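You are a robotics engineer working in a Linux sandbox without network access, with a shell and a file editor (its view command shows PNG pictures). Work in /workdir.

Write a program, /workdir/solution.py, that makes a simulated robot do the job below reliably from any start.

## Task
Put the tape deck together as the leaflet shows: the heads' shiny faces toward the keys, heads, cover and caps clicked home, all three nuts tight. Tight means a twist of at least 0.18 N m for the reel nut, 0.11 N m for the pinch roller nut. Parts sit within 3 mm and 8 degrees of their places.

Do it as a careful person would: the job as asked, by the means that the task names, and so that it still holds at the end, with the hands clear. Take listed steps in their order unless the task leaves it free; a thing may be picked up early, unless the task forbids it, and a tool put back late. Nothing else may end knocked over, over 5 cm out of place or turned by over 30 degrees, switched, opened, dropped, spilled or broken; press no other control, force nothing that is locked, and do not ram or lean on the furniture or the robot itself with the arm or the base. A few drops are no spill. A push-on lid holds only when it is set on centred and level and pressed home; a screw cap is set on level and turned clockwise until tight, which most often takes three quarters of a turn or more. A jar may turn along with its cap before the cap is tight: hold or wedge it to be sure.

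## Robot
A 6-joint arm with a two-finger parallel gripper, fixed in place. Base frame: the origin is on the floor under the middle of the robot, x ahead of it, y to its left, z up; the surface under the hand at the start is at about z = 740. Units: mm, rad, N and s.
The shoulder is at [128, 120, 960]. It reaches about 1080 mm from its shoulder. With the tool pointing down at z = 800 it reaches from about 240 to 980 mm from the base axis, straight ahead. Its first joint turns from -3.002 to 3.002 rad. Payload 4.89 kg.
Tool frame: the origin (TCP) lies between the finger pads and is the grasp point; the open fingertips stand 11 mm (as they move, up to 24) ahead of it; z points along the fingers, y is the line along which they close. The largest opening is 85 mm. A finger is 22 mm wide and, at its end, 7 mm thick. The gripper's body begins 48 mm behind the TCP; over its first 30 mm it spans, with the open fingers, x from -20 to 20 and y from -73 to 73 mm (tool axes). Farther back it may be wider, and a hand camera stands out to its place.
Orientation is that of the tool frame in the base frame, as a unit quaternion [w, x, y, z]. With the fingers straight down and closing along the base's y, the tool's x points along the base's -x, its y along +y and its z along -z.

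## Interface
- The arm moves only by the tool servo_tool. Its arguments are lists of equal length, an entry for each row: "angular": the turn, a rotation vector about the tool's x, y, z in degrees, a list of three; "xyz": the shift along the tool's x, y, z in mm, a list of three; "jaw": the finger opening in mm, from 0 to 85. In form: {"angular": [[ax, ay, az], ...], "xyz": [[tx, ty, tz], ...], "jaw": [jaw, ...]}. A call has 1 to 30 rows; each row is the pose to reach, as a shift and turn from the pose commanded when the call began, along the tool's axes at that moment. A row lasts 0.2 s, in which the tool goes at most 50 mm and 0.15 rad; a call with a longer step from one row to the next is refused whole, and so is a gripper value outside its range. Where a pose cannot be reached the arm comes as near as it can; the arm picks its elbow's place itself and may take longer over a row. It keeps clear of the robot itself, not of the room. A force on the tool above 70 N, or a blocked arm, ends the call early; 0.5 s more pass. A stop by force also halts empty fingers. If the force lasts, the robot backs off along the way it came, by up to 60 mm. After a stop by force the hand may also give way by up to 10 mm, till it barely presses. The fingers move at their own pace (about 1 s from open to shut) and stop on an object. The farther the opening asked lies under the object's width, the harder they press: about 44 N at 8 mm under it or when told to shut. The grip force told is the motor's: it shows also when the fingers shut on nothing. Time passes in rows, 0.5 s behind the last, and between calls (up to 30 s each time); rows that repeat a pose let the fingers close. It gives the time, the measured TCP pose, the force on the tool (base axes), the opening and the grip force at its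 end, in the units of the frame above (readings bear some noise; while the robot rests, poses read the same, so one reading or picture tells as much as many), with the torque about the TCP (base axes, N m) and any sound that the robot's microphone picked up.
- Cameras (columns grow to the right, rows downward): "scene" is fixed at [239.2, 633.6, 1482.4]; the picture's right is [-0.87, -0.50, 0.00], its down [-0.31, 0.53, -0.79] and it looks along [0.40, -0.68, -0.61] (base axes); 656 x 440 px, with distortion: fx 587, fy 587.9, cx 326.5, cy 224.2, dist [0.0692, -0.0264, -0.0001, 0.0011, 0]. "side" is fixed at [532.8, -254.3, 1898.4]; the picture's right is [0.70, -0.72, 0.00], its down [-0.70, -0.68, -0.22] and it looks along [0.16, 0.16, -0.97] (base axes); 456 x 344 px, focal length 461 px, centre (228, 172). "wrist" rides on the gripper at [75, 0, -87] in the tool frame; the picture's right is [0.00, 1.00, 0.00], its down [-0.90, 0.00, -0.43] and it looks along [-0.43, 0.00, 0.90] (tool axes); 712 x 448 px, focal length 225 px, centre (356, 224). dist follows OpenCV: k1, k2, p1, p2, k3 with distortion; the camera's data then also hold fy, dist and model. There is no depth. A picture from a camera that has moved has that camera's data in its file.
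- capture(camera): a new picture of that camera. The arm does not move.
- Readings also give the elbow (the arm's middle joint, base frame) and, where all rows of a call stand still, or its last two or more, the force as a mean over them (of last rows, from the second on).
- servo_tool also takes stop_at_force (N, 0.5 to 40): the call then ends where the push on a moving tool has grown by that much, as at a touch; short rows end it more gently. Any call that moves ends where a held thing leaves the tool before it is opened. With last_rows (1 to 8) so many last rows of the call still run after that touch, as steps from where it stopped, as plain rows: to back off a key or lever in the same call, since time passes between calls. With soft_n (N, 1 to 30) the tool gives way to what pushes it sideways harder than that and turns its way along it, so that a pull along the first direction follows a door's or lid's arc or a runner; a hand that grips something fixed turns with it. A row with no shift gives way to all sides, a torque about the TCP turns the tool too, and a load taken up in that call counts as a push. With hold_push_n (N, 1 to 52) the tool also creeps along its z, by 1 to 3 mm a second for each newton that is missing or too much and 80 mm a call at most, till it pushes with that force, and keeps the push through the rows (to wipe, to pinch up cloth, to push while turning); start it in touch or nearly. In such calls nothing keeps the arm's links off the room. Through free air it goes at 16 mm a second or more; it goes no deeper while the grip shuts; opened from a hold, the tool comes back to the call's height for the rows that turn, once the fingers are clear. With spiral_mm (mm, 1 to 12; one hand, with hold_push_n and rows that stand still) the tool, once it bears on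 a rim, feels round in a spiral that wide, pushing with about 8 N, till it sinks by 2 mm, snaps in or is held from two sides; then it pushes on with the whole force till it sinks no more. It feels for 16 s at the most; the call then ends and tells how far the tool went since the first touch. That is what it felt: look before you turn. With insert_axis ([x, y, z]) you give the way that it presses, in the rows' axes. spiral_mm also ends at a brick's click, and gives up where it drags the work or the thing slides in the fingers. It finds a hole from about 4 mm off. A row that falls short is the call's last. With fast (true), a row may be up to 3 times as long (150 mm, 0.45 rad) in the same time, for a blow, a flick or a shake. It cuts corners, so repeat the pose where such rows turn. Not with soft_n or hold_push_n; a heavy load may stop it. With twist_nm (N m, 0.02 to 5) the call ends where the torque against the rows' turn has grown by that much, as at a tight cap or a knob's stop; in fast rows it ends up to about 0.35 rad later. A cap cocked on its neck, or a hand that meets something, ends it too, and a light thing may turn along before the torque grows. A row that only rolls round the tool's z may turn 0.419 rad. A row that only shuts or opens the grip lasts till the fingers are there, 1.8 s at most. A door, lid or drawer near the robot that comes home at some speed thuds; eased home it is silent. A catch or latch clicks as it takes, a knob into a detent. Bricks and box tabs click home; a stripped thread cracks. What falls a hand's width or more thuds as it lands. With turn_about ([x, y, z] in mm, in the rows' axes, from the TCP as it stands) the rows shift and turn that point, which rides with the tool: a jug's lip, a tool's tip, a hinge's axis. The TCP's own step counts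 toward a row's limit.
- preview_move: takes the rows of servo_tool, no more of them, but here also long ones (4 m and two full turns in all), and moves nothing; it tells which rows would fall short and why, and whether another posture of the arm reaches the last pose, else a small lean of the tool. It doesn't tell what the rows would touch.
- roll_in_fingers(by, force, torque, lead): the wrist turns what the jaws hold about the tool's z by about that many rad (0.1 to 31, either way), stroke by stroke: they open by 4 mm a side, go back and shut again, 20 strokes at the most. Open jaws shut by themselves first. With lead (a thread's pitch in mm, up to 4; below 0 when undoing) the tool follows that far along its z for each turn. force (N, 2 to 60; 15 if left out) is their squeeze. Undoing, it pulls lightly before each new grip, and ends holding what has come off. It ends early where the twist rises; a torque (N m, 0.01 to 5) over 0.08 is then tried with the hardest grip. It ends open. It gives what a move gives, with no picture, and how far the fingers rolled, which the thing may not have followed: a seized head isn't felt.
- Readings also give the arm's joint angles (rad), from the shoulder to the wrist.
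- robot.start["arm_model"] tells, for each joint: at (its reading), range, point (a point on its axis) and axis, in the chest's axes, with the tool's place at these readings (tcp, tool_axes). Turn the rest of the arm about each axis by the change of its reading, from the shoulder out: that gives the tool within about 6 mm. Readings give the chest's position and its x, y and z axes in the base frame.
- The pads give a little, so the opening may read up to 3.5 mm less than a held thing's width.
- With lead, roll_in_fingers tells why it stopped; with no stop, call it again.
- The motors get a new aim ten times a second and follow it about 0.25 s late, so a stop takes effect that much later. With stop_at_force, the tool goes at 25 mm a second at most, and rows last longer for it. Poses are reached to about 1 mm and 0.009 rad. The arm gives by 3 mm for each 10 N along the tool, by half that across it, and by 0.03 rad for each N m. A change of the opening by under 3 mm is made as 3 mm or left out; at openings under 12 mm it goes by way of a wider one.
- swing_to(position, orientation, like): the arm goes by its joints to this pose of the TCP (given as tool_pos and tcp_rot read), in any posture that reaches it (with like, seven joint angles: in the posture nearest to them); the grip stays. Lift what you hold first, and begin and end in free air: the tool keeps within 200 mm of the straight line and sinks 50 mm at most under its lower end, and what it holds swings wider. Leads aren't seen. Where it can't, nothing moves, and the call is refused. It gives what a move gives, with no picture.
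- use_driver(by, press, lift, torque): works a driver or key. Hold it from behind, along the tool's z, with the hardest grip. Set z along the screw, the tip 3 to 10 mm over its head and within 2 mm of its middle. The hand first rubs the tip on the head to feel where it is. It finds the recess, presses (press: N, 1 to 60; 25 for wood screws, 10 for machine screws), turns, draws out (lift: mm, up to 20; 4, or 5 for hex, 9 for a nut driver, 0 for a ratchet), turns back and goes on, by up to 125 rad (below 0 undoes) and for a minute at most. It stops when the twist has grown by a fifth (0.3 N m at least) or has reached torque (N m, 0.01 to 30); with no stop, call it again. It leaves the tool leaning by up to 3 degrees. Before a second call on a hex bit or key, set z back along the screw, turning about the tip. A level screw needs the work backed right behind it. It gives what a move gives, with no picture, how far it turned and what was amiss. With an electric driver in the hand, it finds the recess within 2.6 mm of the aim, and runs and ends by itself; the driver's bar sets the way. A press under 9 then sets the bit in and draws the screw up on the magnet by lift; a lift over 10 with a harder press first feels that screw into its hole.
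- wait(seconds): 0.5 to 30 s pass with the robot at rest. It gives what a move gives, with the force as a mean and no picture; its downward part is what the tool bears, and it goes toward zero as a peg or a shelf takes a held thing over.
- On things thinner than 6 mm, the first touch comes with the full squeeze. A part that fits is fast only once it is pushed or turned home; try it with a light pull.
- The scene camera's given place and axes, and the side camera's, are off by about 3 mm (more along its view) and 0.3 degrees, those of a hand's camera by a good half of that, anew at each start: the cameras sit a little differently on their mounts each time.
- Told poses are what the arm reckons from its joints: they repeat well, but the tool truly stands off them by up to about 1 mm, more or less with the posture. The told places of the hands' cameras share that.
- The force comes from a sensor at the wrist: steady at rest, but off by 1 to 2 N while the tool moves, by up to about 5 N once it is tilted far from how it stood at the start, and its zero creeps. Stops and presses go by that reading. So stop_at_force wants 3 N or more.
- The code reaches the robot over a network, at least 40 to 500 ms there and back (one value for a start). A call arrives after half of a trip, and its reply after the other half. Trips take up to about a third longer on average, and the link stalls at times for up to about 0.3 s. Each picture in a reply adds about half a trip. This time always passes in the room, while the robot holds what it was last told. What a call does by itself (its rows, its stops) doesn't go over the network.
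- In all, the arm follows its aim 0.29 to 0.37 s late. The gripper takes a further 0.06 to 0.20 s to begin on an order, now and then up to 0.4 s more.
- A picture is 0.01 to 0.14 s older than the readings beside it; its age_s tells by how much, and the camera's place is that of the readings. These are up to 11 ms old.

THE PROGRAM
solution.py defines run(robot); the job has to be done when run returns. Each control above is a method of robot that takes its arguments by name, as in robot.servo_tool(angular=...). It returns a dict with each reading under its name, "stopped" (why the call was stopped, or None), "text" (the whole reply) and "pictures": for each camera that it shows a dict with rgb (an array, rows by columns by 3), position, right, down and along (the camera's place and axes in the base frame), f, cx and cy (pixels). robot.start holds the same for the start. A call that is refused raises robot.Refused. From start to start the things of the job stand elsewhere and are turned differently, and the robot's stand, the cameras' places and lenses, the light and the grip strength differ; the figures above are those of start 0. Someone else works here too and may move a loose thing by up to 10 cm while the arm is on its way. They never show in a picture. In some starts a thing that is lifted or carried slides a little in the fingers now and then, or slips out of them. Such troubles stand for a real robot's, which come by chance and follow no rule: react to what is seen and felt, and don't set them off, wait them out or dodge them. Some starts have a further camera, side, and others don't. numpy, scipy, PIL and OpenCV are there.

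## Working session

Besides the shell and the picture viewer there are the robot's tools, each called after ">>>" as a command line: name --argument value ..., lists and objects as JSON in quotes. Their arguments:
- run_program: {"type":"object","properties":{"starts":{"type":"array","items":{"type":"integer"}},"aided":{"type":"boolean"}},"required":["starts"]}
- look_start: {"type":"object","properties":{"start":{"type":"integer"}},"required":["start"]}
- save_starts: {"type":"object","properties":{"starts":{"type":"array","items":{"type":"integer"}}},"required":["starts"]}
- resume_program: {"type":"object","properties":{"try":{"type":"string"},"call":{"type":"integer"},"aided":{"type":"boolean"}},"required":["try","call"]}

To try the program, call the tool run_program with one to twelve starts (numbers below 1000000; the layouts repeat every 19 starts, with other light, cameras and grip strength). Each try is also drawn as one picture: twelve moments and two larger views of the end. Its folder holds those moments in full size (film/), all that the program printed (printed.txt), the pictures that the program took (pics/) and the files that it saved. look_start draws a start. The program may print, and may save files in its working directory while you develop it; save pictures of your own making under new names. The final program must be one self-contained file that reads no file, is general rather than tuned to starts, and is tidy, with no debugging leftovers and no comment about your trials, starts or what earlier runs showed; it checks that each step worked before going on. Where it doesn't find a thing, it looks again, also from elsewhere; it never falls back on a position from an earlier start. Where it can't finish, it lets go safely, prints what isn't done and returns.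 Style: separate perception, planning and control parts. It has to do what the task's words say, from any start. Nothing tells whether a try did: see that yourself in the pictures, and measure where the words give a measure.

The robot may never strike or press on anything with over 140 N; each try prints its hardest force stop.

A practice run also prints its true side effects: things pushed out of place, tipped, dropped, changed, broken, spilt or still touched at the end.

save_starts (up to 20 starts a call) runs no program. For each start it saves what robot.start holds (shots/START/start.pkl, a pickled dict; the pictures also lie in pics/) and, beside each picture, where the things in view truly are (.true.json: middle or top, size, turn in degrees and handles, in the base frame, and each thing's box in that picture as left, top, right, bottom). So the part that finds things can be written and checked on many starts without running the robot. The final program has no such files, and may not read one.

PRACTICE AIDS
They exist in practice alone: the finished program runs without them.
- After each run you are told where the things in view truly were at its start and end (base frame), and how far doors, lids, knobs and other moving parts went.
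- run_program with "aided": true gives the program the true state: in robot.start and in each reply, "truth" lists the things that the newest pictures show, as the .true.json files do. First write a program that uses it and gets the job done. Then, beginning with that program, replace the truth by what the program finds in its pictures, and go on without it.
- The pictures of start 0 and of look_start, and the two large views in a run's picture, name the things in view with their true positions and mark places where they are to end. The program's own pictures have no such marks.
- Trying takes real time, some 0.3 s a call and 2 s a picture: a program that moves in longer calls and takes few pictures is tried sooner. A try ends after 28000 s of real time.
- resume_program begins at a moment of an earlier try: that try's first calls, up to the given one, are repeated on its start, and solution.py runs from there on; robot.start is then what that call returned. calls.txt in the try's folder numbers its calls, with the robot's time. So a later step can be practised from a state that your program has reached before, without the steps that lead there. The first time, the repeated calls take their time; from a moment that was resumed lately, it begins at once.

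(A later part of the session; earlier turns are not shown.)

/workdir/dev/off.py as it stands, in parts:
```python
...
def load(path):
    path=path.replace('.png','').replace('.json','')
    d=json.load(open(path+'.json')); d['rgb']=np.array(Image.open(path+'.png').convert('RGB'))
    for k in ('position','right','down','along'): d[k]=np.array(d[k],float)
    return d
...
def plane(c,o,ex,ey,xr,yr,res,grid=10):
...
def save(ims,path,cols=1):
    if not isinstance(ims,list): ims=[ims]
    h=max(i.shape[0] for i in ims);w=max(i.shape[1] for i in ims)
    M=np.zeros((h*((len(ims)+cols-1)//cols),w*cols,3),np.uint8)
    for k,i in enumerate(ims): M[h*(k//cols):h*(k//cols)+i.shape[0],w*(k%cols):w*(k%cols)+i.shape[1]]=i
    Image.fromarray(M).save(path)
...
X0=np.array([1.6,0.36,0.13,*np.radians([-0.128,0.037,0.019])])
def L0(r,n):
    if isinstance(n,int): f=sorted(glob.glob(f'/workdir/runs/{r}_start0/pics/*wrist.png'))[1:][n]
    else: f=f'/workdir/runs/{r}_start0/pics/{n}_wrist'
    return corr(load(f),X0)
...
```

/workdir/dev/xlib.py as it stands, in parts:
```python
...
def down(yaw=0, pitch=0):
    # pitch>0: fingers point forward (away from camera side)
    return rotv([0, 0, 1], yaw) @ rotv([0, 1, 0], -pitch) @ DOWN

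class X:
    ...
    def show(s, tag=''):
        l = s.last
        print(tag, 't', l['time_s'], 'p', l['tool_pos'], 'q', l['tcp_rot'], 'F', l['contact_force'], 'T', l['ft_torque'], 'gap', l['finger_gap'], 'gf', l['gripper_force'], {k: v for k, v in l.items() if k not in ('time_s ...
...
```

View /tmp/a.png

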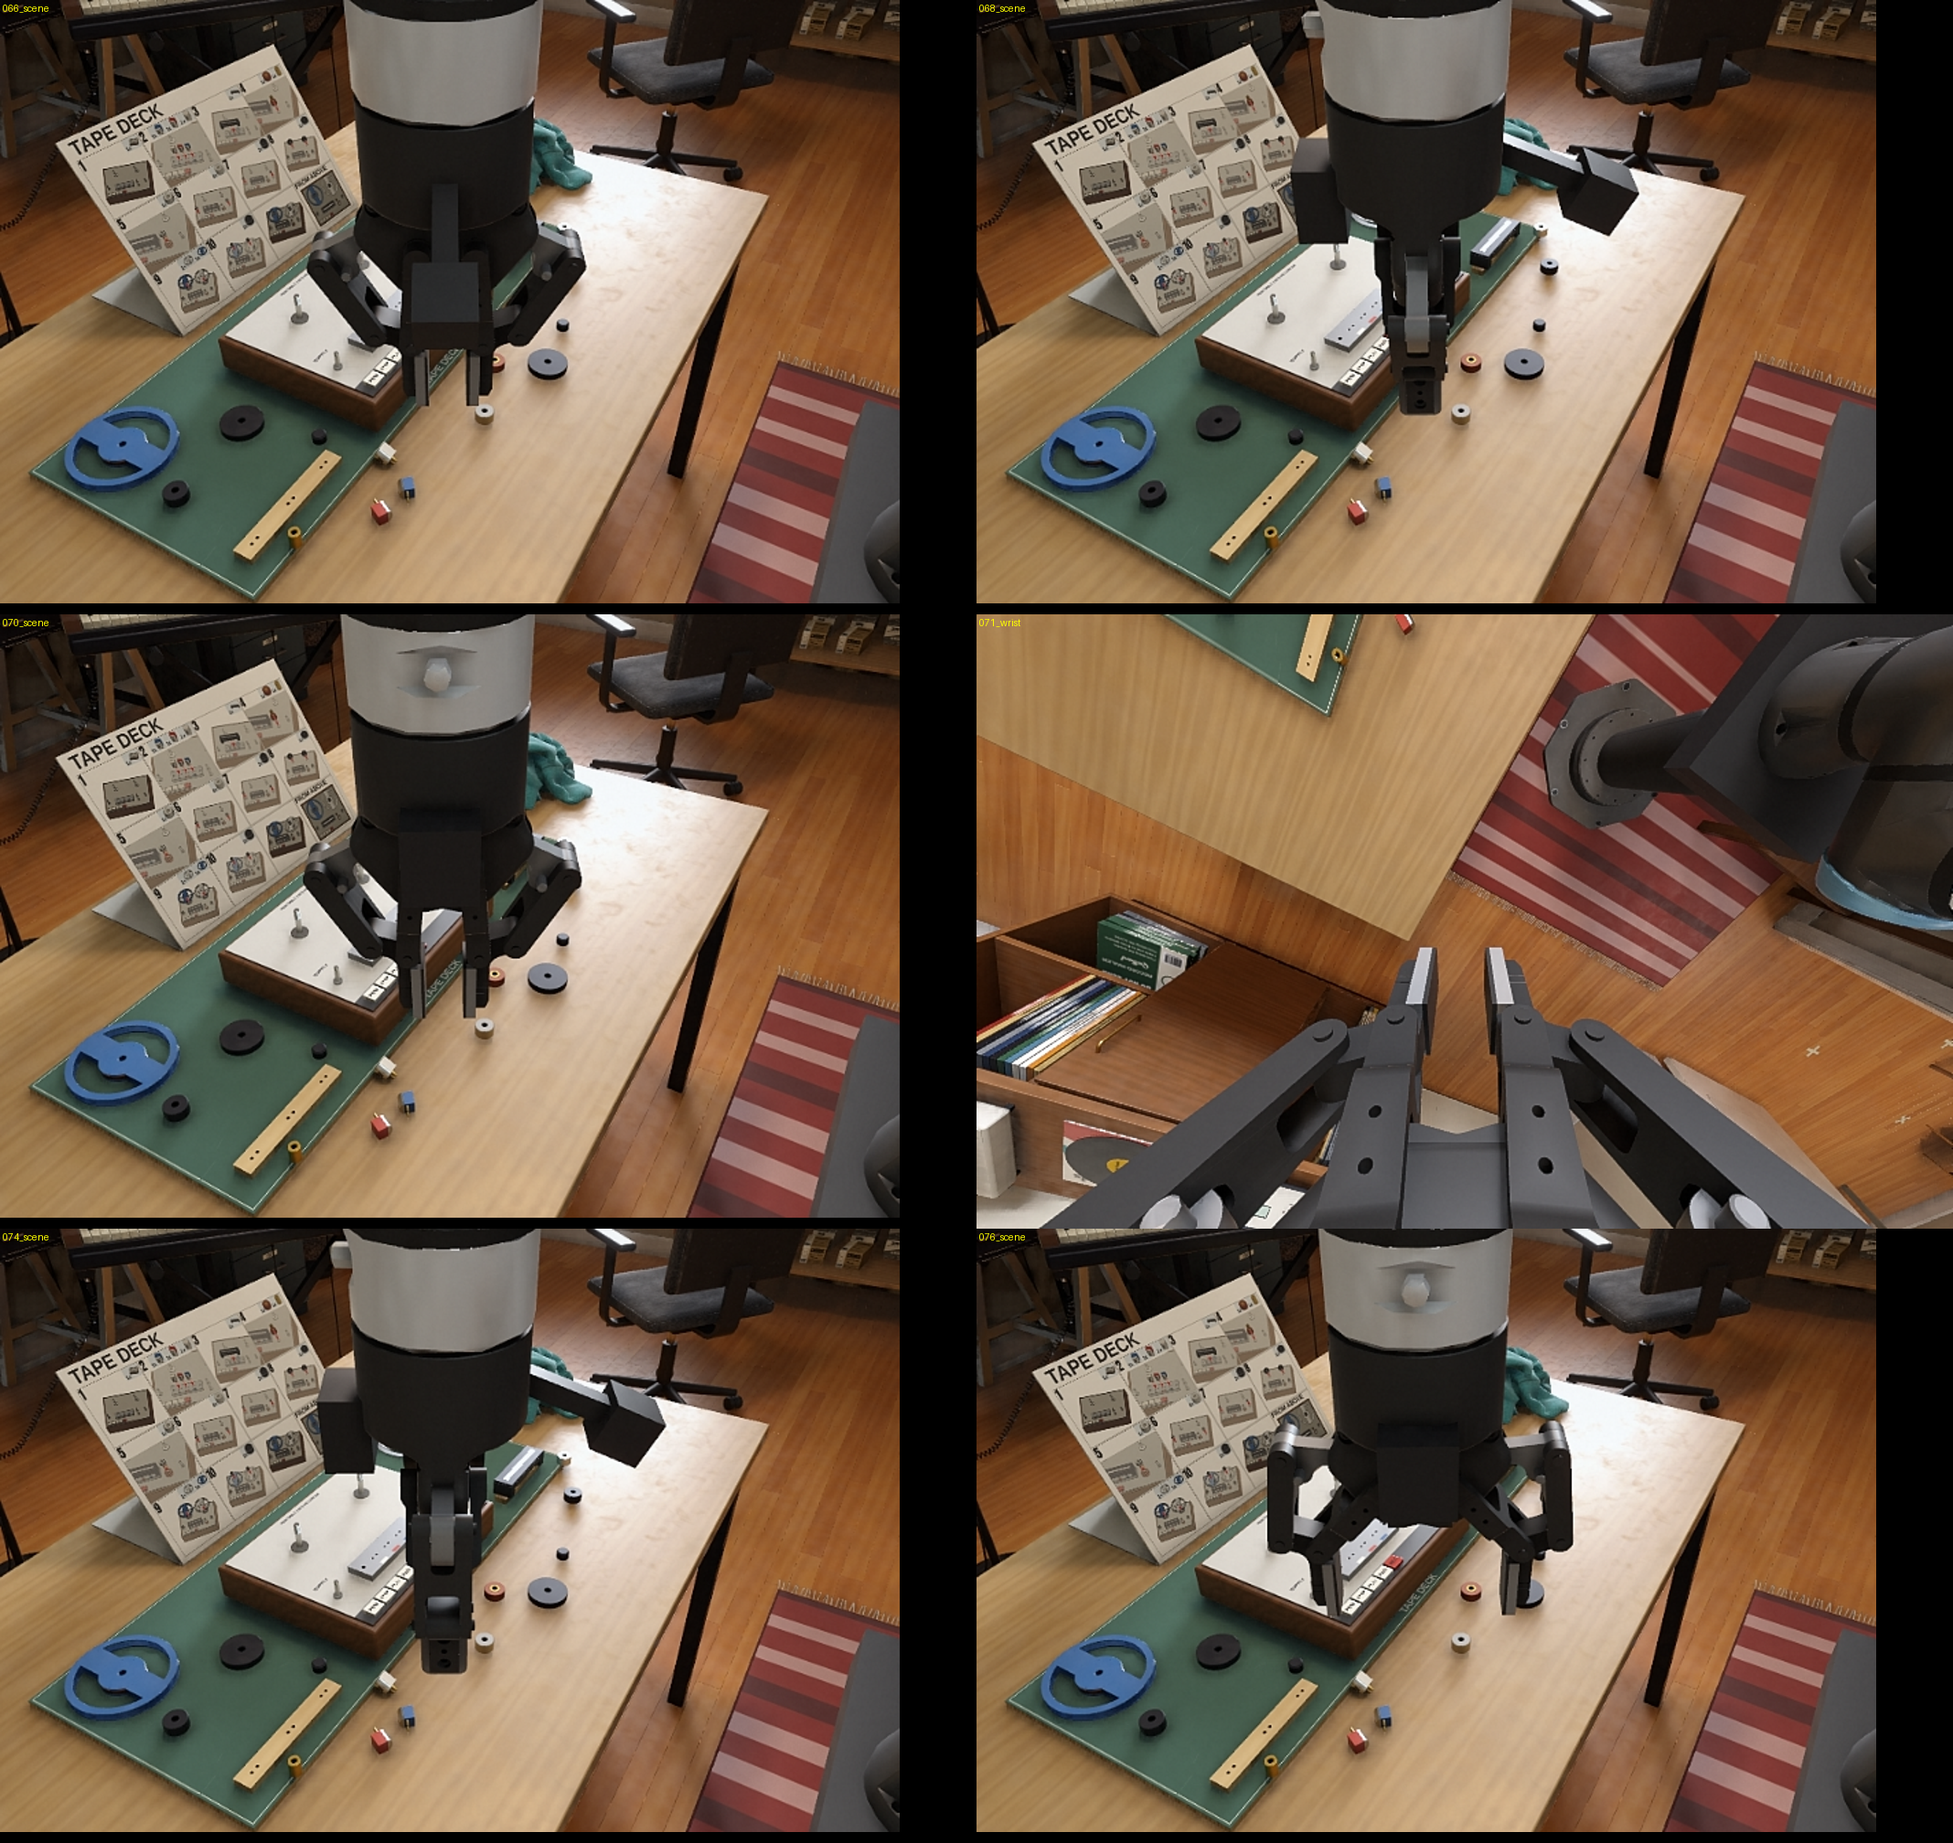

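```bash
cd /workdir/dev; python3 -c "
from off import *
import off
from xlib import down
off.proj=projd
o=[400.4,359.8,1200.4]
R=down(30,0); R2=down(120,0)
L=lambda n:load(f'../runs/006_start0/pics/{n}_scene')
g=lambda im:(255*(im/255.)**0.55).astype(np.uint8)
ims=[g(plane(L('068'),o,R[:,0],R[:,2],(-70,110),(-190,50),0.3)),g(plane(L('070'),o,R2[:,1],R2[:,2],(-90,90),(-190,50),0.3)),g(plane(L('076'),o,R2[:,1],R2[:,2],(-90,90),(-190,50),0.3))]
save(ims,'/tmp/a.png',3)
"
```

```text
(no output)
```

View /tmp/a.png

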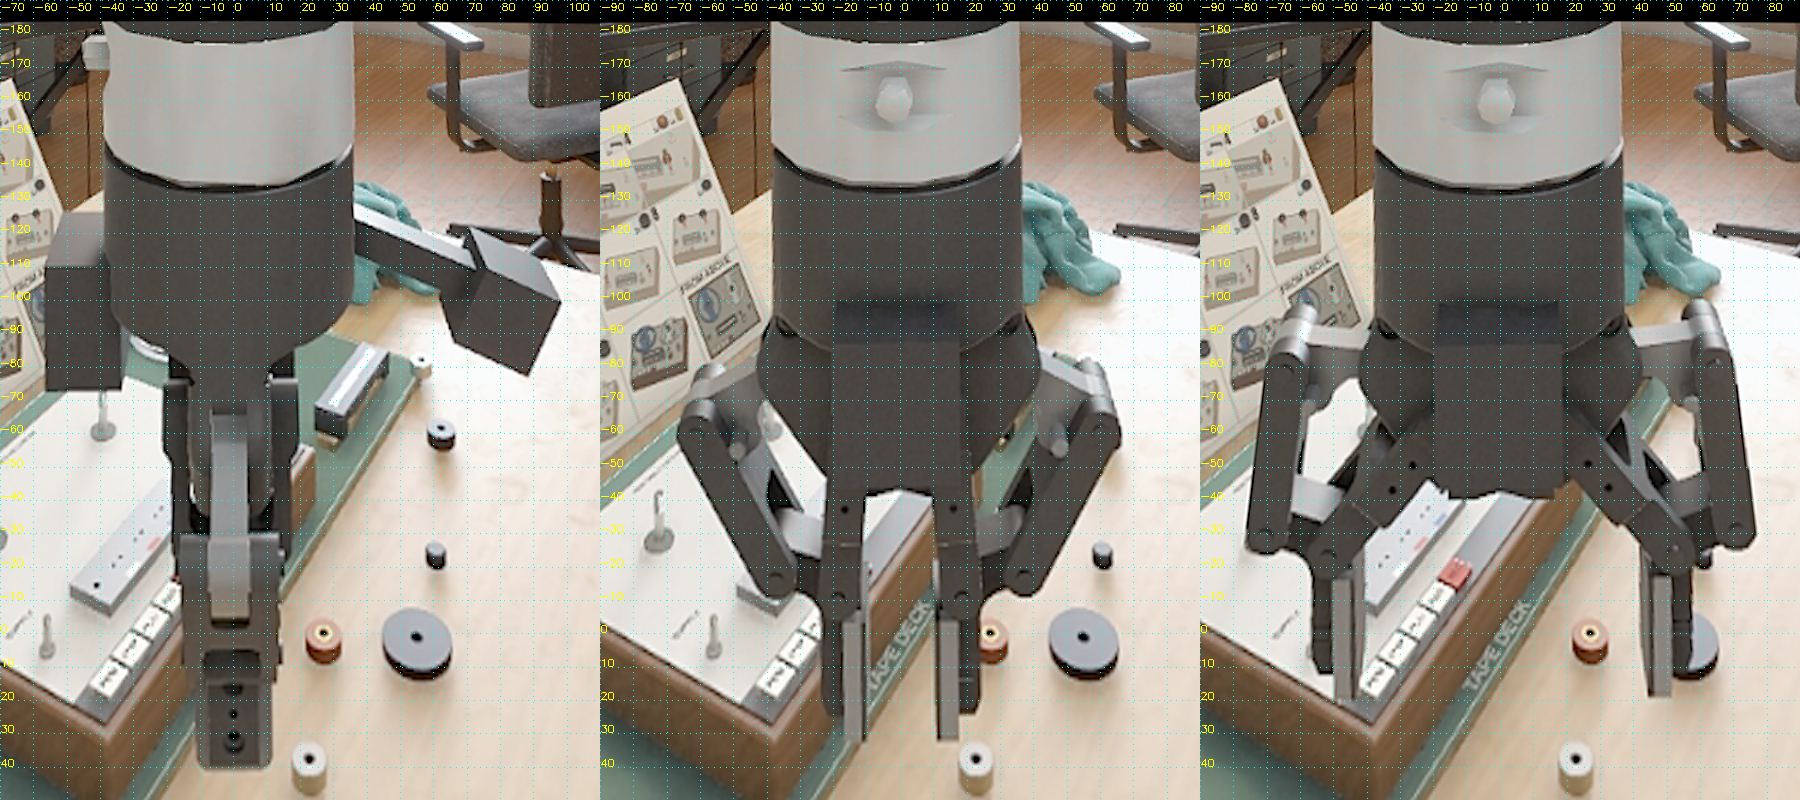

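```bash
cd /workdir/dev; python3 -c "
from off import *
O=[786,-70.5,749]
P=lambda c,xr,yr,z=749,res=0.3:plane(c,[786,-70.5,z],[0,-1,0],[1,0,0],xr,yr,res)
save([P(L0('003','025'),(-410,-140),(-170,-40)),P(L0('003','033'),(140,410),(-170,-40)),P(L0('003','025'),(-410,-140),(-170,-40),759),P(L0('003','033'),(140,410),(-170,-40),784),P(L0('003','028'),(-410,-140),(90,220)),P(L0('004','048'),(140,410),(90,220))],'/tmp/a.png',2)
"; python3 - <<'E'
from PIL import Image
fs=[('003','025',(140,0,300,160)),('003','017',(280,140,440,300)),('003','020',(290,140,450,300)),('003','023',(260,140,420,300))]
M=Image.new('RGB',(1600,1600))
for k,(r,n,c) in enumerate(fs): M.paste(Image.open(f'/workdir/runs/{r}_start0/pics/{n}_wrist.png').crop(c).resize((800,800),Image.BICUBIC),(800*(k%2),800*(k//2)))
M.resize((1200,1200)).save('/tmp/b.png')
E
```

```text
(no output)
```

View /tmp/a.png

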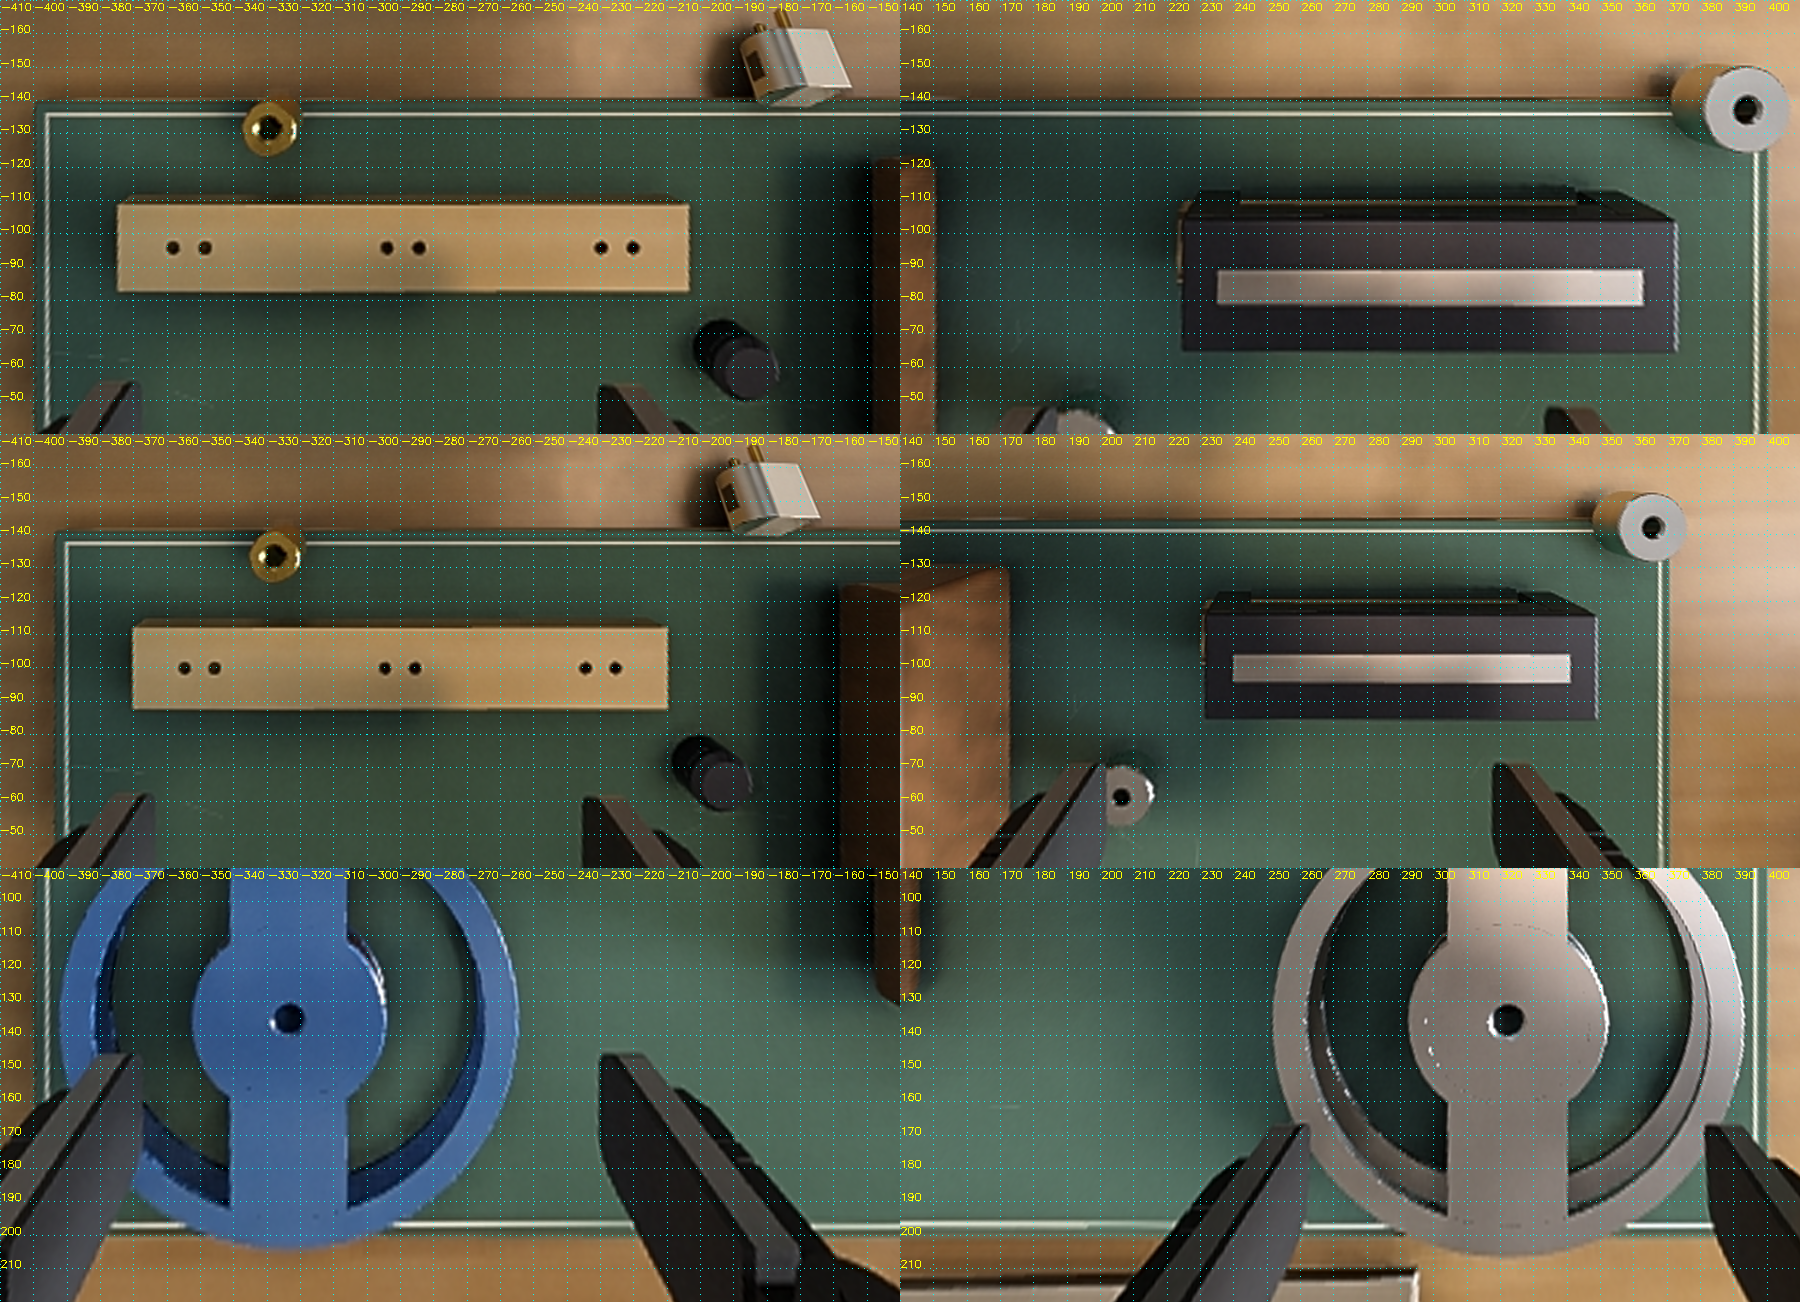

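View /tmp/b.png

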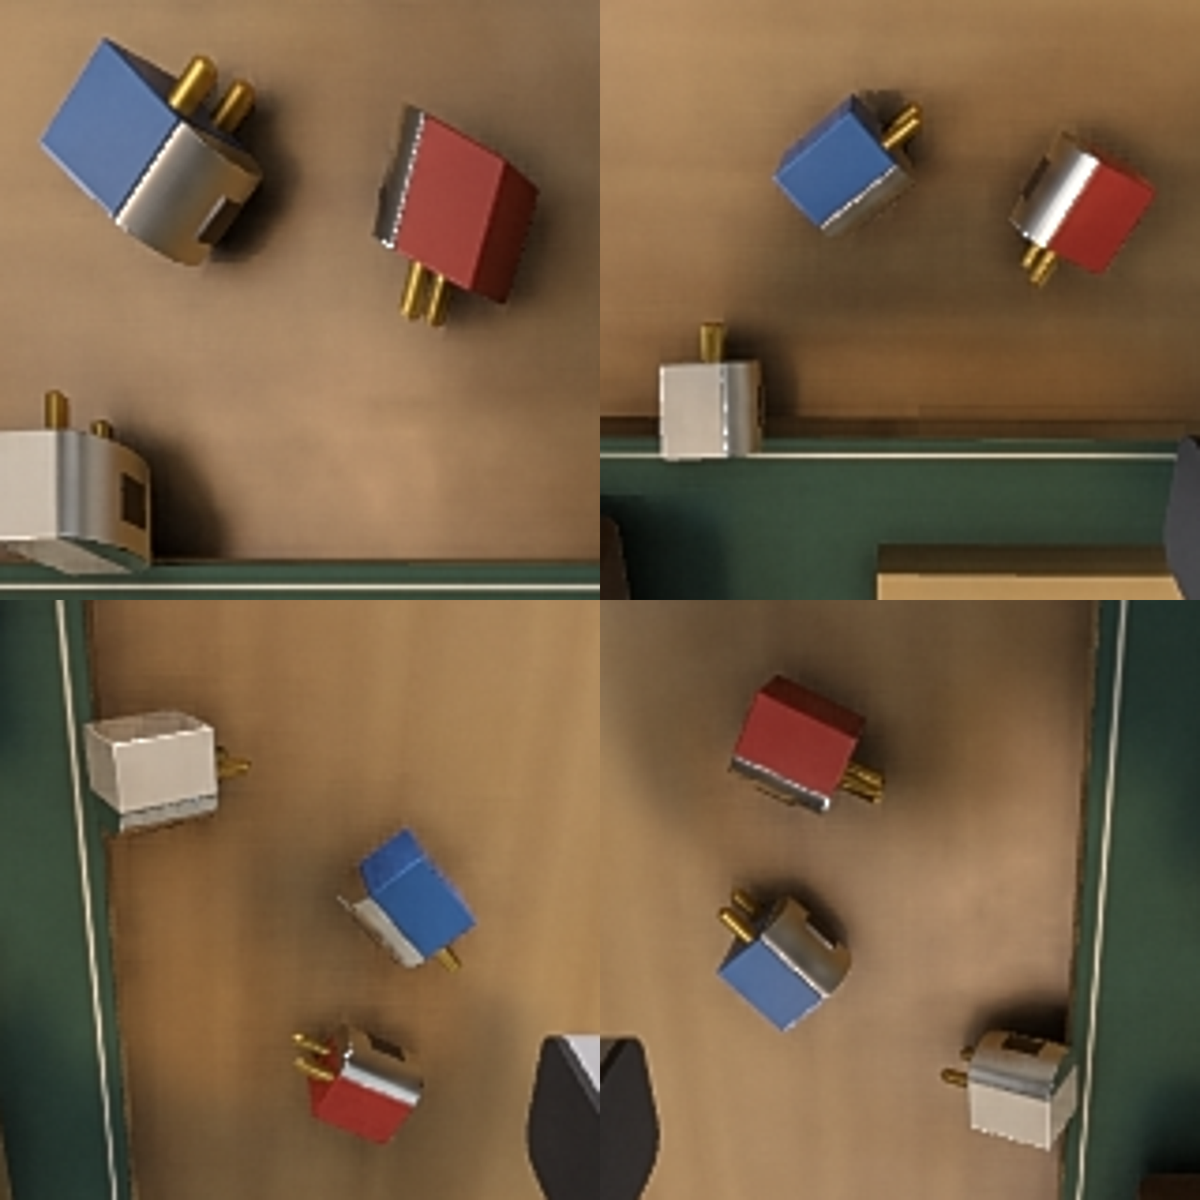

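```bash
mkdir -p /workdir/src; cd /workdir/src; cat > a_geometry.py <<'E'
"""Put the tape deck together.

Sections: geometry, models of the things, perception, planning, control, the job.
Lengths are in mm, forces in N and angles in degrees unless a name says otherwise.
Poses are 4 x 4 matrices in the base frame.
"""
import math
from dataclasses import dataclass, field
from functools import cached_property, lru_cache

import cv2
import numpy as np
from scipy.spatial.transform import Rotation

# =====================================================================================
# Geometry
# =====================================================================================

X, Y, Z = np.eye(3)


class Trouble(Exception):
    """A step did not work out."""


def unit(vectors):
    vectors = np.asarray(vectors, float)
    return vectors / np.maximum(np.linalg.norm(vectors, axis=-1, keepdims=True), 1e-9)


def pose(position=(0, 0, 0), rotation=None):
    matrix = np.eye(4)
    matrix[:3, 3] = position
    if rotation is not None:
        matrix[:3, :3] = rotation
    return matrix


def shift(x=0.0, y=0.0, z=0.0):
    return pose((x, y, z))


def turn(axis, degrees):
    return pose(rotation=cv2.Rodrigues(unit(axis) * math.radians(degrees))[0])


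def small_motion(vector):
    """The pose for a shift (first three entries) and a rotation vector in rad (last three)."""
    return pose(vector[:3], cv2.Rodrigues(np.array(vector[3:], float))[0])


def inverse(frame):
    return pose(-frame[:3, :3].T @ frame[:3, 3], frame[:3, :3].T)


def moved(frame, points):
    return np.asarray(points, float) @ frame[:3, :3].T + frame[:3, 3]


def placed(frame, position):
    """The same orientation at another position."""
    return pose(position, frame[:3, :3])


def raised(frame, height):
    return shift(z=height) @ frame


def angle_between(a, b):
    return math.degrees(math.acos(np.clip(unit(a) @ unit(b), -1, 1)))


def aligning(a, b):
    """The shortest turn that brings direction a onto direction b."""
    axis = np.cross(a, b)
    if np.linalg.norm(axis) < 1e-9:
        axis = np.cross(a, X if abs(unit(a)[0]) < 0.9 else Y)
    return turn(axis, angle_between(a, b))


def wrapped(degrees):
    return (degrees + 180) % 360 - 180


def heading(vector):
    return math.degrees(math.atan2(vector[1], vector[0]))


def tool_down(yaw=0.0, pitch=0.0):
    """Fingers down; a positive pitch swings the hand camera's side toward the table."""
    return turn(Z, yaw) @ turn(Y, 180 - pitch)


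class Solid:
    """A box or an upright elliptic cylinder with half sizes `half` in its own frame."""

    def __init__(self, frame, half, is_round=False, colour=None):
        self.frame, self.half = frame, np.array(half, float)
        self.is_round, self.colour = is_round, colour

    def local(self, points):
        return (points - self.frame[:3, 3]) @ self.frame[:3, :3]

    def distance(self, points):
        """Distance of points from the surface, negative inside."""
        points = self.local(points)
        excess = np.abs(points) - self.half
        if self.is_round:
            radial = np.linalg.norm(points[..., :2] / self.half[:2], axis=-1) - 1
            excess = np.stack([radial * self.half[:2].min(), excess[..., 2]], -1)
        return np.linalg.norm(np.maximum(excess, 0), axis=-1) + np.minimum(excess.max(-1), 0)

    def hides(self, points, eyes):
        """Whether the solid stands between points and eyes (the two broadcast)."""
        half = np.maximum(self.half - 0.2, 0.05)
        start = self.local(points) / half
        way = self.local(eyes) / half - start
        way = np.where(np.abs(way) < 1e-9, 1e-9, way)
        slabs = slice(2, 3) if self.is_round else slice(0, 3)
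        a, b = (-1 - start[..., slabs]) / way[..., slabs], (1 - start[..., slabs]) / way[..., slabs]
        enter, leave = np.minimum(a, b).max(-1), np.maximum(a, b).min(-1)
        if self.is_round:
            square = (way[..., :2] ** 2).sum(-1)
            middle = -(start[..., :2] * way[..., :2]).sum(-1) / square
            spread = middle ** 2 - ((start[..., :2] ** 2).sum(-1) - 1) / square
            spread = np.sqrt(np.maximum(spread, 0))
            enter, leave = np.maximum(enter, middle - spread), np.minimum(leave, middle + spread)
        return np.maximum(enter, 0) < np.minimum(leave, 1)

    def outline(self, count=24):
        """Corners of the cross-section, counter-clockwise."""
        if not self.is_round:
            return np.array([[1, -1], [1, 1], [-1, 1], [-1, -1]]) * self.half[:2]
        angles = np.arange(count) * 2 * np.pi / count
        return np.stack([np.cos(angles), np.sin(angles)], 1) * self.half[:2]

    @cached_property
    def corners(self):
        return moved(self.frame, [[x, y, side * self.half[2]]
                                  for x, y in self.outline() for side in (-1, 1)])

    def surface(self, step):
        """Points spread over the surface about `step` apart, with their normals."""
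        points, normals = [], []
        ring = self.outline(max(8, int(2 * np.pi * self.half[:2].max() / step)))
        xs, ys, zs = [spaced(-h, h, step) for h in self.half]
        for a, b in zip(ring, np.roll(ring, -1, 0)):
            length = np.linalg.norm(b - a)
            for share in spaced(0, 1, step / length):
                points += [[*(a + share * (b - a)), z] for z in zs]
                normals += [[(b - a)[1] / length, (a - b)[0] / length, 0]] * len(zs)
        for x in xs:
            for y in ys:
                if not self.is_round or math.hypot(x / self.half[0], y / self.half[1]) < 0.9:
                    points += [[x, y, self.half[2]], [x, y, -self.half[2]]]
                    normals += [Z, -Z]
        return moved(self.frame, points), np.array(normals) @ self.frame[:3, :3].T

    def at(self, frame):
        return Solid(frame @ self.frame, self.half, self.is_round, self.colour)


def spaced(start, end, step):
    """Middles of equal pieces, about `step` long, of an interval."""
    count = max(1, round(abs(end - start) / step))
    return start + (np.arange(count) + 0.5) * (end - start) / count


def box(xs, ys, zs, colour=None):
    limits = np.array([xs, ys, zs], float)
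    return Solid(pose(limits.mean(1)), np.abs(limits[:, 1] - limits[:, 0]) / 2, False, colour)


def cylinder(radius, zs, x=0.0, y=0.0, colour=None):
    half = [*np.broadcast_to(radius, 2), abs(zs[1] - zs[0]) / 2]
    return Solid(shift(x, y, sum(zs) / 2), half, True, colour)


class Shape:
    """Solids and painted marks, with samples of the edges that a picture can show."""

    def __init__(self, solids, step=2.0, hidden=()):
        self.solids, self.step = list(solids) + list(hidden), step
        self._samples = []
        for solid in solids:
            self._add_solid(solid)

    def _add_solid(self, solid):
        count = int(np.clip(2 * np.pi * solid.half[:2].max() / self.step, 12, 90))
        ring, height, rotation = solid.outline(count), solid.half[2], solid.frame[:3, :3]
        sides = unit(np.c_[np.roll(ring, -1, 0) - ring, np.zeros(len(ring))])
        normals = np.cross(sides, Z) @ rotation.T
        bulge = 1 / math.cos(math.pi / count) if solid.is_round else 1
        for i, (a, b) in enumerate(zip(ring, np.roll(ring, -1, 0))):
            for side in (-1, 1):
                self.line(*moved(solid.frame, [[*a * bulge, side * height], [*b * bulge, side * height]]),
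                          normals[i], side * rotation[:, 2])
            self.line(*moved(solid.frame, [[*a, -height], [*a, height]]),
                      normals[i - 1], normals[i], solid.is_round)

    def line(self, a, b, normal=Z, other=None, smooth=False):
        """An edge between two faces; a smooth one shows only where it is on the outline."""
        a, b = np.array(a, float), np.array(b, float)
        shares = spaced(0, 1, self.step / np.linalg.norm(b - a))
        for share in shares:
            self._samples.append([*(a + share * (b - a)), *(b - a) / len(shares), *normal,
                                  *(normal if other is None else other), smooth])
        return self

    def rectangle(self, xs, ys, z):
        ring = [[xs[0], ys[0], z], [xs[1], ys[0], z], [xs[1], ys[1], z], [xs[0], ys[1], z]]
        for a, b in zip(ring, ring[1:] + ring[:1]):
            self.line(a, b)
        return self

    def circle(self, radius, z, x=0.0, y=0.0, normal=Z, arc=(0, 360)):
        span = math.radians(arc[1] - arc[0])
        count = max(12, round(radius * span / self.step))
        angles = math.radians(arc[0]) + np.arange(count + 1) * span / count
        radius /= math.cos(span / count / 2)
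        ring = np.stack([x + radius * np.cos(angles), y + radius * np.sin(angles), z + 0 * angles], 1)
        for a, b in zip(ring, ring[1:]):
            self.line(a, b, normal)
        return self

    def outside(self, points):
        return np.min([solid.distance(points) for solid in self.solids], 0) > -0.25

    @cached_property
    def edges(self):
        """Rows of point, tangent (as long as the sample), the two face normals and smoothness."""
        samples = np.array(self._samples, float)
        return samples[self.outside(samples[:, :3])]

    @cached_property
    def faces(self):
        """Points, normals and colour names of samples on the coloured solids."""
        pieces = [(*solid.surface(1.5 * self.step), solid.colour) for solid in self.solids if solid.colour]
        points, normals = (np.concatenate([piece[i] for piece in pieces]) for i in (0, 1))
        colours = np.concatenate([[piece[2]] * len(piece[0]) for piece in pieces])
        keep = self.outside(points + 0.6 * normals)
        return points[keep], normals[keep], colours[keep]

    @cached_property
    def corners(self):
        return np.concatenate([solid.corners for solid in self.solids])

    def unhidden(self, points, eyes, facing):
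        """Of the eye and point pairs marked in `facing`, those that no own solid comes between."""
        eye, point = np.nonzero(facing)
        for solid in self.solids if len(self.solids) > 1 else ():
            clear = ~solid.hides(points[point], eyes[eye])
            eye, point = eye[clear], point[clear]
        return eye, point

    def edges_seen(self, eyes):
        """Index pairs (eye, edge sample) that see each other; eyes are in the shape's frame."""
        edges = self.edges
        first, second = [eyes @ normals.T > (edges[:, :3] * normals).sum(1)
                         for normals in (edges[:, 6:9], edges[:, 9:12])]
        return self.unhidden(edges[:, :3], eyes, np.where(edges[:, 12] > 0, first ^ second, first | second))
E
cat > /tmp/pic.py <<'E'
class Picture:
    """A picture with its camera. `blockers` are solids that may stand in front of a thing."""

    def __init__(self, data, mount=np.eye(4), blockers=()):
        self.rgb = np.ascontiguousarray(data["rgb"])
        axes = np.stack([data["right"], data["down"], data["along"]], 1)
        self.told = pose(data["position"], Rotation.from_matrix(axes).as_matrix())
        self.frame = self.told @ mount
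        self.focal = np.array([data["f"], data.get("fy", data["f"])])
        self.centre = np.array([data["cx"], data["cy"]]) - 0.5
        self.distortion = data.get("dist")
        self.blockers = list(blockers)

    @property
    def eye(self):
        return self.frame[:3, 3]

    def project(self, points):
        local = (points - self.eye) @ self.frame[:3, :3]
        flat = np.clip(local[..., :2] / np.maximum(local[..., 2:], 1e-3), -4, 4)
        if self.distortion is not None:
            square = np.minimum((flat ** 2).sum(-1, keepdims=True), 1.5)
            flat = flat * (1 + self.distortion[0] * square + self.distortion[1] * square ** 2)
        return flat * self.focal + self.centre

    def inside(self, pixels, border=2):
        size = np.array(self.rgb.shape[1::-1])
        return ((pixels >= border) & (pixels < size - 1 - border)).all(-1)

    def sees(self, points):
        seen = self.inside(self.project(points))
        for solid in self.blockers:
            seen &= ~solid.hides(points, self.eye)
        return seen

    @cached_property
    def tone(self):
        """The picture with its dark end stretched, so that edges in shade count too."""
        return cv2.GaussianBlur(np.log(self.rgb.astype(np.float32) + 40), (0, 0), 0.7)

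    @cached_property
    def gradient(self):
        """Change per pixel of the three colours along the rows and along the columns."""
        return [cv2.Scharr(self.tone, cv2.CV_32F, *order, scale=1 / 32) for order in ((1, 0), (0, 1))]


def sample(image, pixels):
    """Bilinear values of an image at an array (rows, columns, 2) of pixel positions."""
    return cv2.remap(image, pixels.astype(np.float32), None, cv2.INTER_LINEAR,
                     borderMode=cv2.BORDER_REPLICATE)


@dataclass
class EdgeMatch:
    """Model edge samples in one picture and how far off the picture's own edges lie."""
    points: np.ndarray
    pulls: np.ndarray       # pixels across the edge for each mm that the point moves
    offsets: np.ndarray     # pixels
    lengths: np.ndarray     # pixels
    strengths: np.ndarray   # 0 to 1


def match_edges(picture, shape, frame, reach):
    """Look up to `reach` pixels to both sides of each visible model edge for a real one."""
    edges = shape.edges[shape.edges_seen(moved(inverse(frame), [picture.eye]))[1]]
    edges = edges[picture.sees(moved(frame, edges[:, :3]))]
    if not len(edges):
        return None
    points = moved(frame, edges[:, :3])
    pixels = picture.project(points)
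    along = picture.project(points + edges[:, 3:6] @ frame[:3, :3].T) - pixels
    across = unit(along) @ [[0, 1], [-1, 0]]
    steps = np.arange(-reach - 0.5, reach + 0.6, 0.5)
    spots = pixels[:, None] + steps[:, None] * across[:, None]
    gx, gy = [sample(image, spots) for image in picture.gradient]
    nx, ny = across[:, 0, None, None], across[:, 1, None, None]
    contrast = np.linalg.norm(gx * nx + gy * ny, axis=2)
    straight = np.maximum(contrast - 0.7 * np.linalg.norm(gx * ny - gy * nx, axis=2), 0)[:, 1:-1]
    before, middle, after = contrast[:, :-2], contrast[:, 1:-1], contrast[:, 2:]
    strength = straight ** 2 / (straight ** 2 + FAINT_EDGE ** 2) * ((middle >= before) & (middle > after))
    best = (strength * straight ** 0.3 * np.exp(-(steps[1:-1] / reach) ** 2)).argmax(1)
    before, middle, after, strength = [values[np.arange(len(best)), best]
                                       for values in (before, middle, after, strength)]
    offsets = steps[1:-1][best] + np.clip(0.25 * (after - before) / (2 * middle - before - after + 1e-9), -0.3, 0.3)
    pulls = np.stack([((picture.project(points + 0.1 * axis) - pixels) * across).sum(1) * 10
                      for axis in (X, Y, Z)], 1)
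    return EdgeMatch(points, pulls, offsets, np.linalg.norm(along, axis=1), strength)


def motion_rows(match, frame):
    """How the offsets change with a small motion of the points in the axes of `frame`."""
    pulls = match.pulls @ frame[:3, :3]
    return np.c_[pulls, np.cross(moved(inverse(frame), match.points), pulls)]


def match_weights(match, reach):
    return match.strengths * np.minimum(match.lengths, 3) / (1 + (match.offsets / (0.35 * reach)) ** 2)


FAINT_EDGE = 0.035
E
cd ../dev; cat > m1.py <<'E'
exec(open('../src/a_geometry.py').read()); exec(open('/tmp/pic.py').read())
from off import load, X0
import glob
M0=small_motion(X0)
def P0(r,ns=None):
    fs=sorted(glob.glob(f'../runs/{r}_start0/pics/*wrist.png'))[1:] if ns is None else [f'../runs/{r}_start0/pics/{n}_wrist' for n in ns]
    return [Picture(load(f),M0) for f in fs]
def fitp(pics,make,x,frame,mask=None):
    # make(x)->Shape with constant sample count
    x=np.array(x,float)
    for reach in (3,2,1.5,1.5,1.5,1.5):
        sh=make(x); A=[];b=[];w=[]
        for p in pics:
            m=match_edges(p,sh,frame,reach)
            if m is None: continue
            ok=p.project(m.points)[:,1]<250
            from scipy.spatial import cKDTree
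            idx=cKDTree(moved(frame,sh.edges[:,:3])).query(m.points)[1]
            J=[]
            for k in range(len(x)):
                d=x.copy(); d[k]+=1e-4; J.append((((make(d).edges[idx,:3]-sh.edges[idx,:3])@frame[:3,:3].T)*m.pulls).sum(1)/1e-4)
            A.append(np.array(J).T); b.append(m.offsets); w.append(match_weights(m,reach)*ok)
        A=np.concatenate(A);b=np.concatenate(b);w=np.concatenate(w)
        x+=np.linalg.solve(A.T@(A*w[:,None])+1e-3*np.eye(len(x)),A.T@(w*b))
    return np.round(x,2), round(float(np.sqrt((w*b*b).sum()/w.sum())),2)
def S(step=2.03):
    s=Shape([],step,hidden=[box((0,1),(0,1),(-999,-998))]); return s
if __name__=='__main__':
    pics=P0('005')
    D=pose([786,-70.5,749])@turn(Z,-90)
    C=lambda x:S().circle(x[3],x[2],x[0],x[1])
    for n,x in dict(hL=(-73,-53,69,2.7),hR=(33,-53,69,2.7),h=(-24.5,-53,69,1.7),sL=(-72,52,62,12),sR=(72,52,62,12),gL=(-125,-50,62,6),gR=(125,-50,62,6),cap=(65,-46,62,6),pin=(73,-72,62,7)).items(): print(n,*fitp(pics,C,x,D))
    Rr=lambda x:S().rectangle(x[:2],x[2:4],x[4])
    for n,x in dict(plate=(-82,42,-72,-34,69),w=(-55,-41,-70.5,-65.5,69),r=(-27,-13,-70.5,-65.5,69),b=(1,15,-70.5,-65.5,69),vu=(95,135,-112,-94,59),rec=(-35,-13,-111,-93,65),rew=(-135,-113,-111,-93,65),top=(-146,146,-90,116,59)).items(): print(n,*fitp(pics,Rr,x,D))
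E
python3 m1.py
```

```text
hL [-72.89 -53.06  68.63   2.42] 0.23
hR [ 33.02 -52.98  68.83   2.38] 0.21
h [-24.39 -52.98  68.76   1.36] 0.22
sL [-71.86  51.9   61.5   11.91] 0.39
sR [71.93 51.76 61.97 11.83] 0.33
gL [-125.4   -50.12   61.07    6.35] 0.5
gR [125.76 -50.06  62.31   5.95] 0.32
cap [ 65.9  -45.96  62.57   5.97] 0.28
pin [ 73.92 -71.97  62.19   6.92] 0.25
plate [-81.75  42.   -71.67 -33.93  68.9 ] 0.38
w [-55.12 -40.79 -71.2  -65.87  68.85] 0.22
r [-26.85 -13.07 -70.78 -66.02  69.08] 0.22
b [  1.06  14.91 -70.86 -65.94  69.22] 0.24
vu [  94.75  135.21 -112.55  -94.18   58.84] 0.2
rec [ -35.65  -13.48 -112.29  -94.56   64.26] 0.31
rew [-135.83 -113.69 -112.47  -94.05   64.15] 0.35
top [-146.77  146.99  -90.03  116.88   58.49] 0.24
```

```bash
cd /workdir/dev; python3 - <<'E'
s=open('/tmp/pic.py').read()
a=s.index("    @cached_property\n    def tone"); b=s.index("def sample(")
s=s[:a]+'''    @cached_property
    def gradient(self):
        """Change per pixel of the three colours along the rows and along the columns."""
        smooth = cv2.GaussianBlur(self.rgb.astype(np.float32), (0, 0), 0.7)
        return [cv2.Scharr(smooth, cv2.CV_32F, *order, scale=1 / 32) for order in ((1, 0), (0, 1))]

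    @cached_property
    def light(self):
        """Local brightness, by which contrasts are divided so that edges in shade count too."""
        return cv2.GaussianBlur(self.rgb.mean(2).astype(np.float32), (0, 0), 2.5) + 40


'''+s[b:]
s=s.replace("gx, gy = [sample(image, spots) for image in picture.gradient]","light = sample(picture.light, pixels[:, None])[..., None]\n    gx, gy = [sample(image, spots) / light for image in picture.gradient]")
open('/tmp/pic.py','w').write(s)
E
python3 m1.py; cat > m2.py <<'E'
exec(open('m1.py').read().split("if __name__")[0])
pics=P0('005')+P0('003',['007','009','011','014','025','033'])+P0('004',['026','019'])
D=pose([786,-70.5,749])@turn(Z,-90)
for n,x in dict(sL=(-72,52,12,4),sR=(72,52,12,4),gL=(-125.5,-50,6,3),gR=(125.5,-50,6,3),cap=(66,-46,6,3),pin=(74,-72,7,3)).items():
    print(n,*fitp(pics,lambda x:Shape([cylinder(x[2],(59,62),x[0],x[1])],2.03),x[:3],D), *fitp(pics,lambda x:Shape([cylinder(x[2],(64,81),x[0],x[1])],2.53),(x[0],x[1],x[3]),D))
pics=P0('003',['025','033','028','017','020','023','011','014'])+P0('004',['036','041','048','046','053','055','026'])
I=np.eye(4)
def ring(x): return Shape([cylinder(x[3],(x[5],x[2]),x[0],x[1])],2.03).circle(x[4],x[2],x[0],x[1])
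for n,x in dict(pn=(724.5,-285,759,10,3,749),gr=(647,-452.5,763,12,3.5,749),gr2=(565.5,-15.5,754,12,3.5,740),sl=(651,255.5,769,7,3.3,749),pr=(598.5,-109.5,753,14,3.5,740),rn=(594.5,-369.5,757,14,4,740),pl=(818,151.5,759,27,4.3,749)).items():
    try: print(n,*fitp(pics,lambda y:ring([*y,x[5]]),x[:5],I))
    except Exception as e: print(n,e)
from off import *
save([plane(L0('003','011'),[0,0,759],[0,-1,0],[1,0,0],(250,310),(695,755),0.1),plane(L0('004','036'),[0,0,759],[0,-1,0],[1,0,0],(250,310),(695,755),0.1),plane(L0('004','026'),[0,0,759],[0,-1,0],[1,0,0],(250,310),(695,755),0.1)],'/tmp/a.png',3)
E
python3 m2.py
```

```text
hL [-72.89 -53.07  68.61   2.47] 0.22
hR [ 33.02 -52.97  68.83   2.47] 0.2
h [-24.4  -52.98  68.73   1.43] 0.22
sL [-71.85  51.89  61.28  12.  ] 0.42
sR [71.94 51.76 61.96 11.84] 0.33
gL [-125.44  -50.11   60.97    6.36] 0.5
gR [125.76 -50.07  62.3    5.94] 0.33
cap [ 65.9  -45.96  62.57   5.98] 0.28
pin [ 73.92 -71.97  62.18   6.92] 0.26
plate [-81.75  42.   -71.68 -33.93  68.92] 0.37
w [-55.12 -40.78 -71.18 -65.87  68.86] 0.21
r [-26.92 -13.   -70.83 -65.96  69.09] 0.23
b [  1.04  14.94 -70.89 -65.91  69.23] 0.26
vu [  94.79  135.17 -112.51  -94.2    58.85] 0.19
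rec [ -35.59  -13.5  -112.21  -94.59   64.2 ] 0.28
rew [-135.76 -113.73 -112.42  -94.37   64.15] 0.3
top [-146.72  146.99  -89.99  116.86   58.49] 0.24
sL [-71.73  51.72  11.86] 0.34 [-71.98  52.18   3.6 ] 0.51
sR [71.85 51.75 11.86] 0.31 [71.67 51.6   3.74] 0.46
gL [-125.68  -49.94    5.98] 0.35 [-125.97  -49.95    2.93] 0.46
gR [125.82 -50.08   5.99] 0.38 [125.6  -49.97   2.92] 0.39
cap [ 65.94 -46.03   5.91] 0.4 [ 65.78 -45.96   2.77] 0.42
pin [ 73.93 -71.92   6.93] 0.35 [ 73.74 -71.9    2.82] 0.44
pn [ 723.62 -284.7   760.18   10.69    3.73] 0.49
gr [ 646.9  -452.89  763.22   11.54    3.61] 0.33
gr2 [565.84 -16.1  754.43  11.57   3.7 ] 0.33
sl [651.07 255.63 768.21   6.89   3.05] 0.36
pr [ 599.46 -109.46  753.11   13.64    3.56] 0.38
rn [ 594.95 -369.23  757.49   13.68    4.18] 0.39
pl [818.26 151.46 759.3   26.57   4.51] 0.49
```

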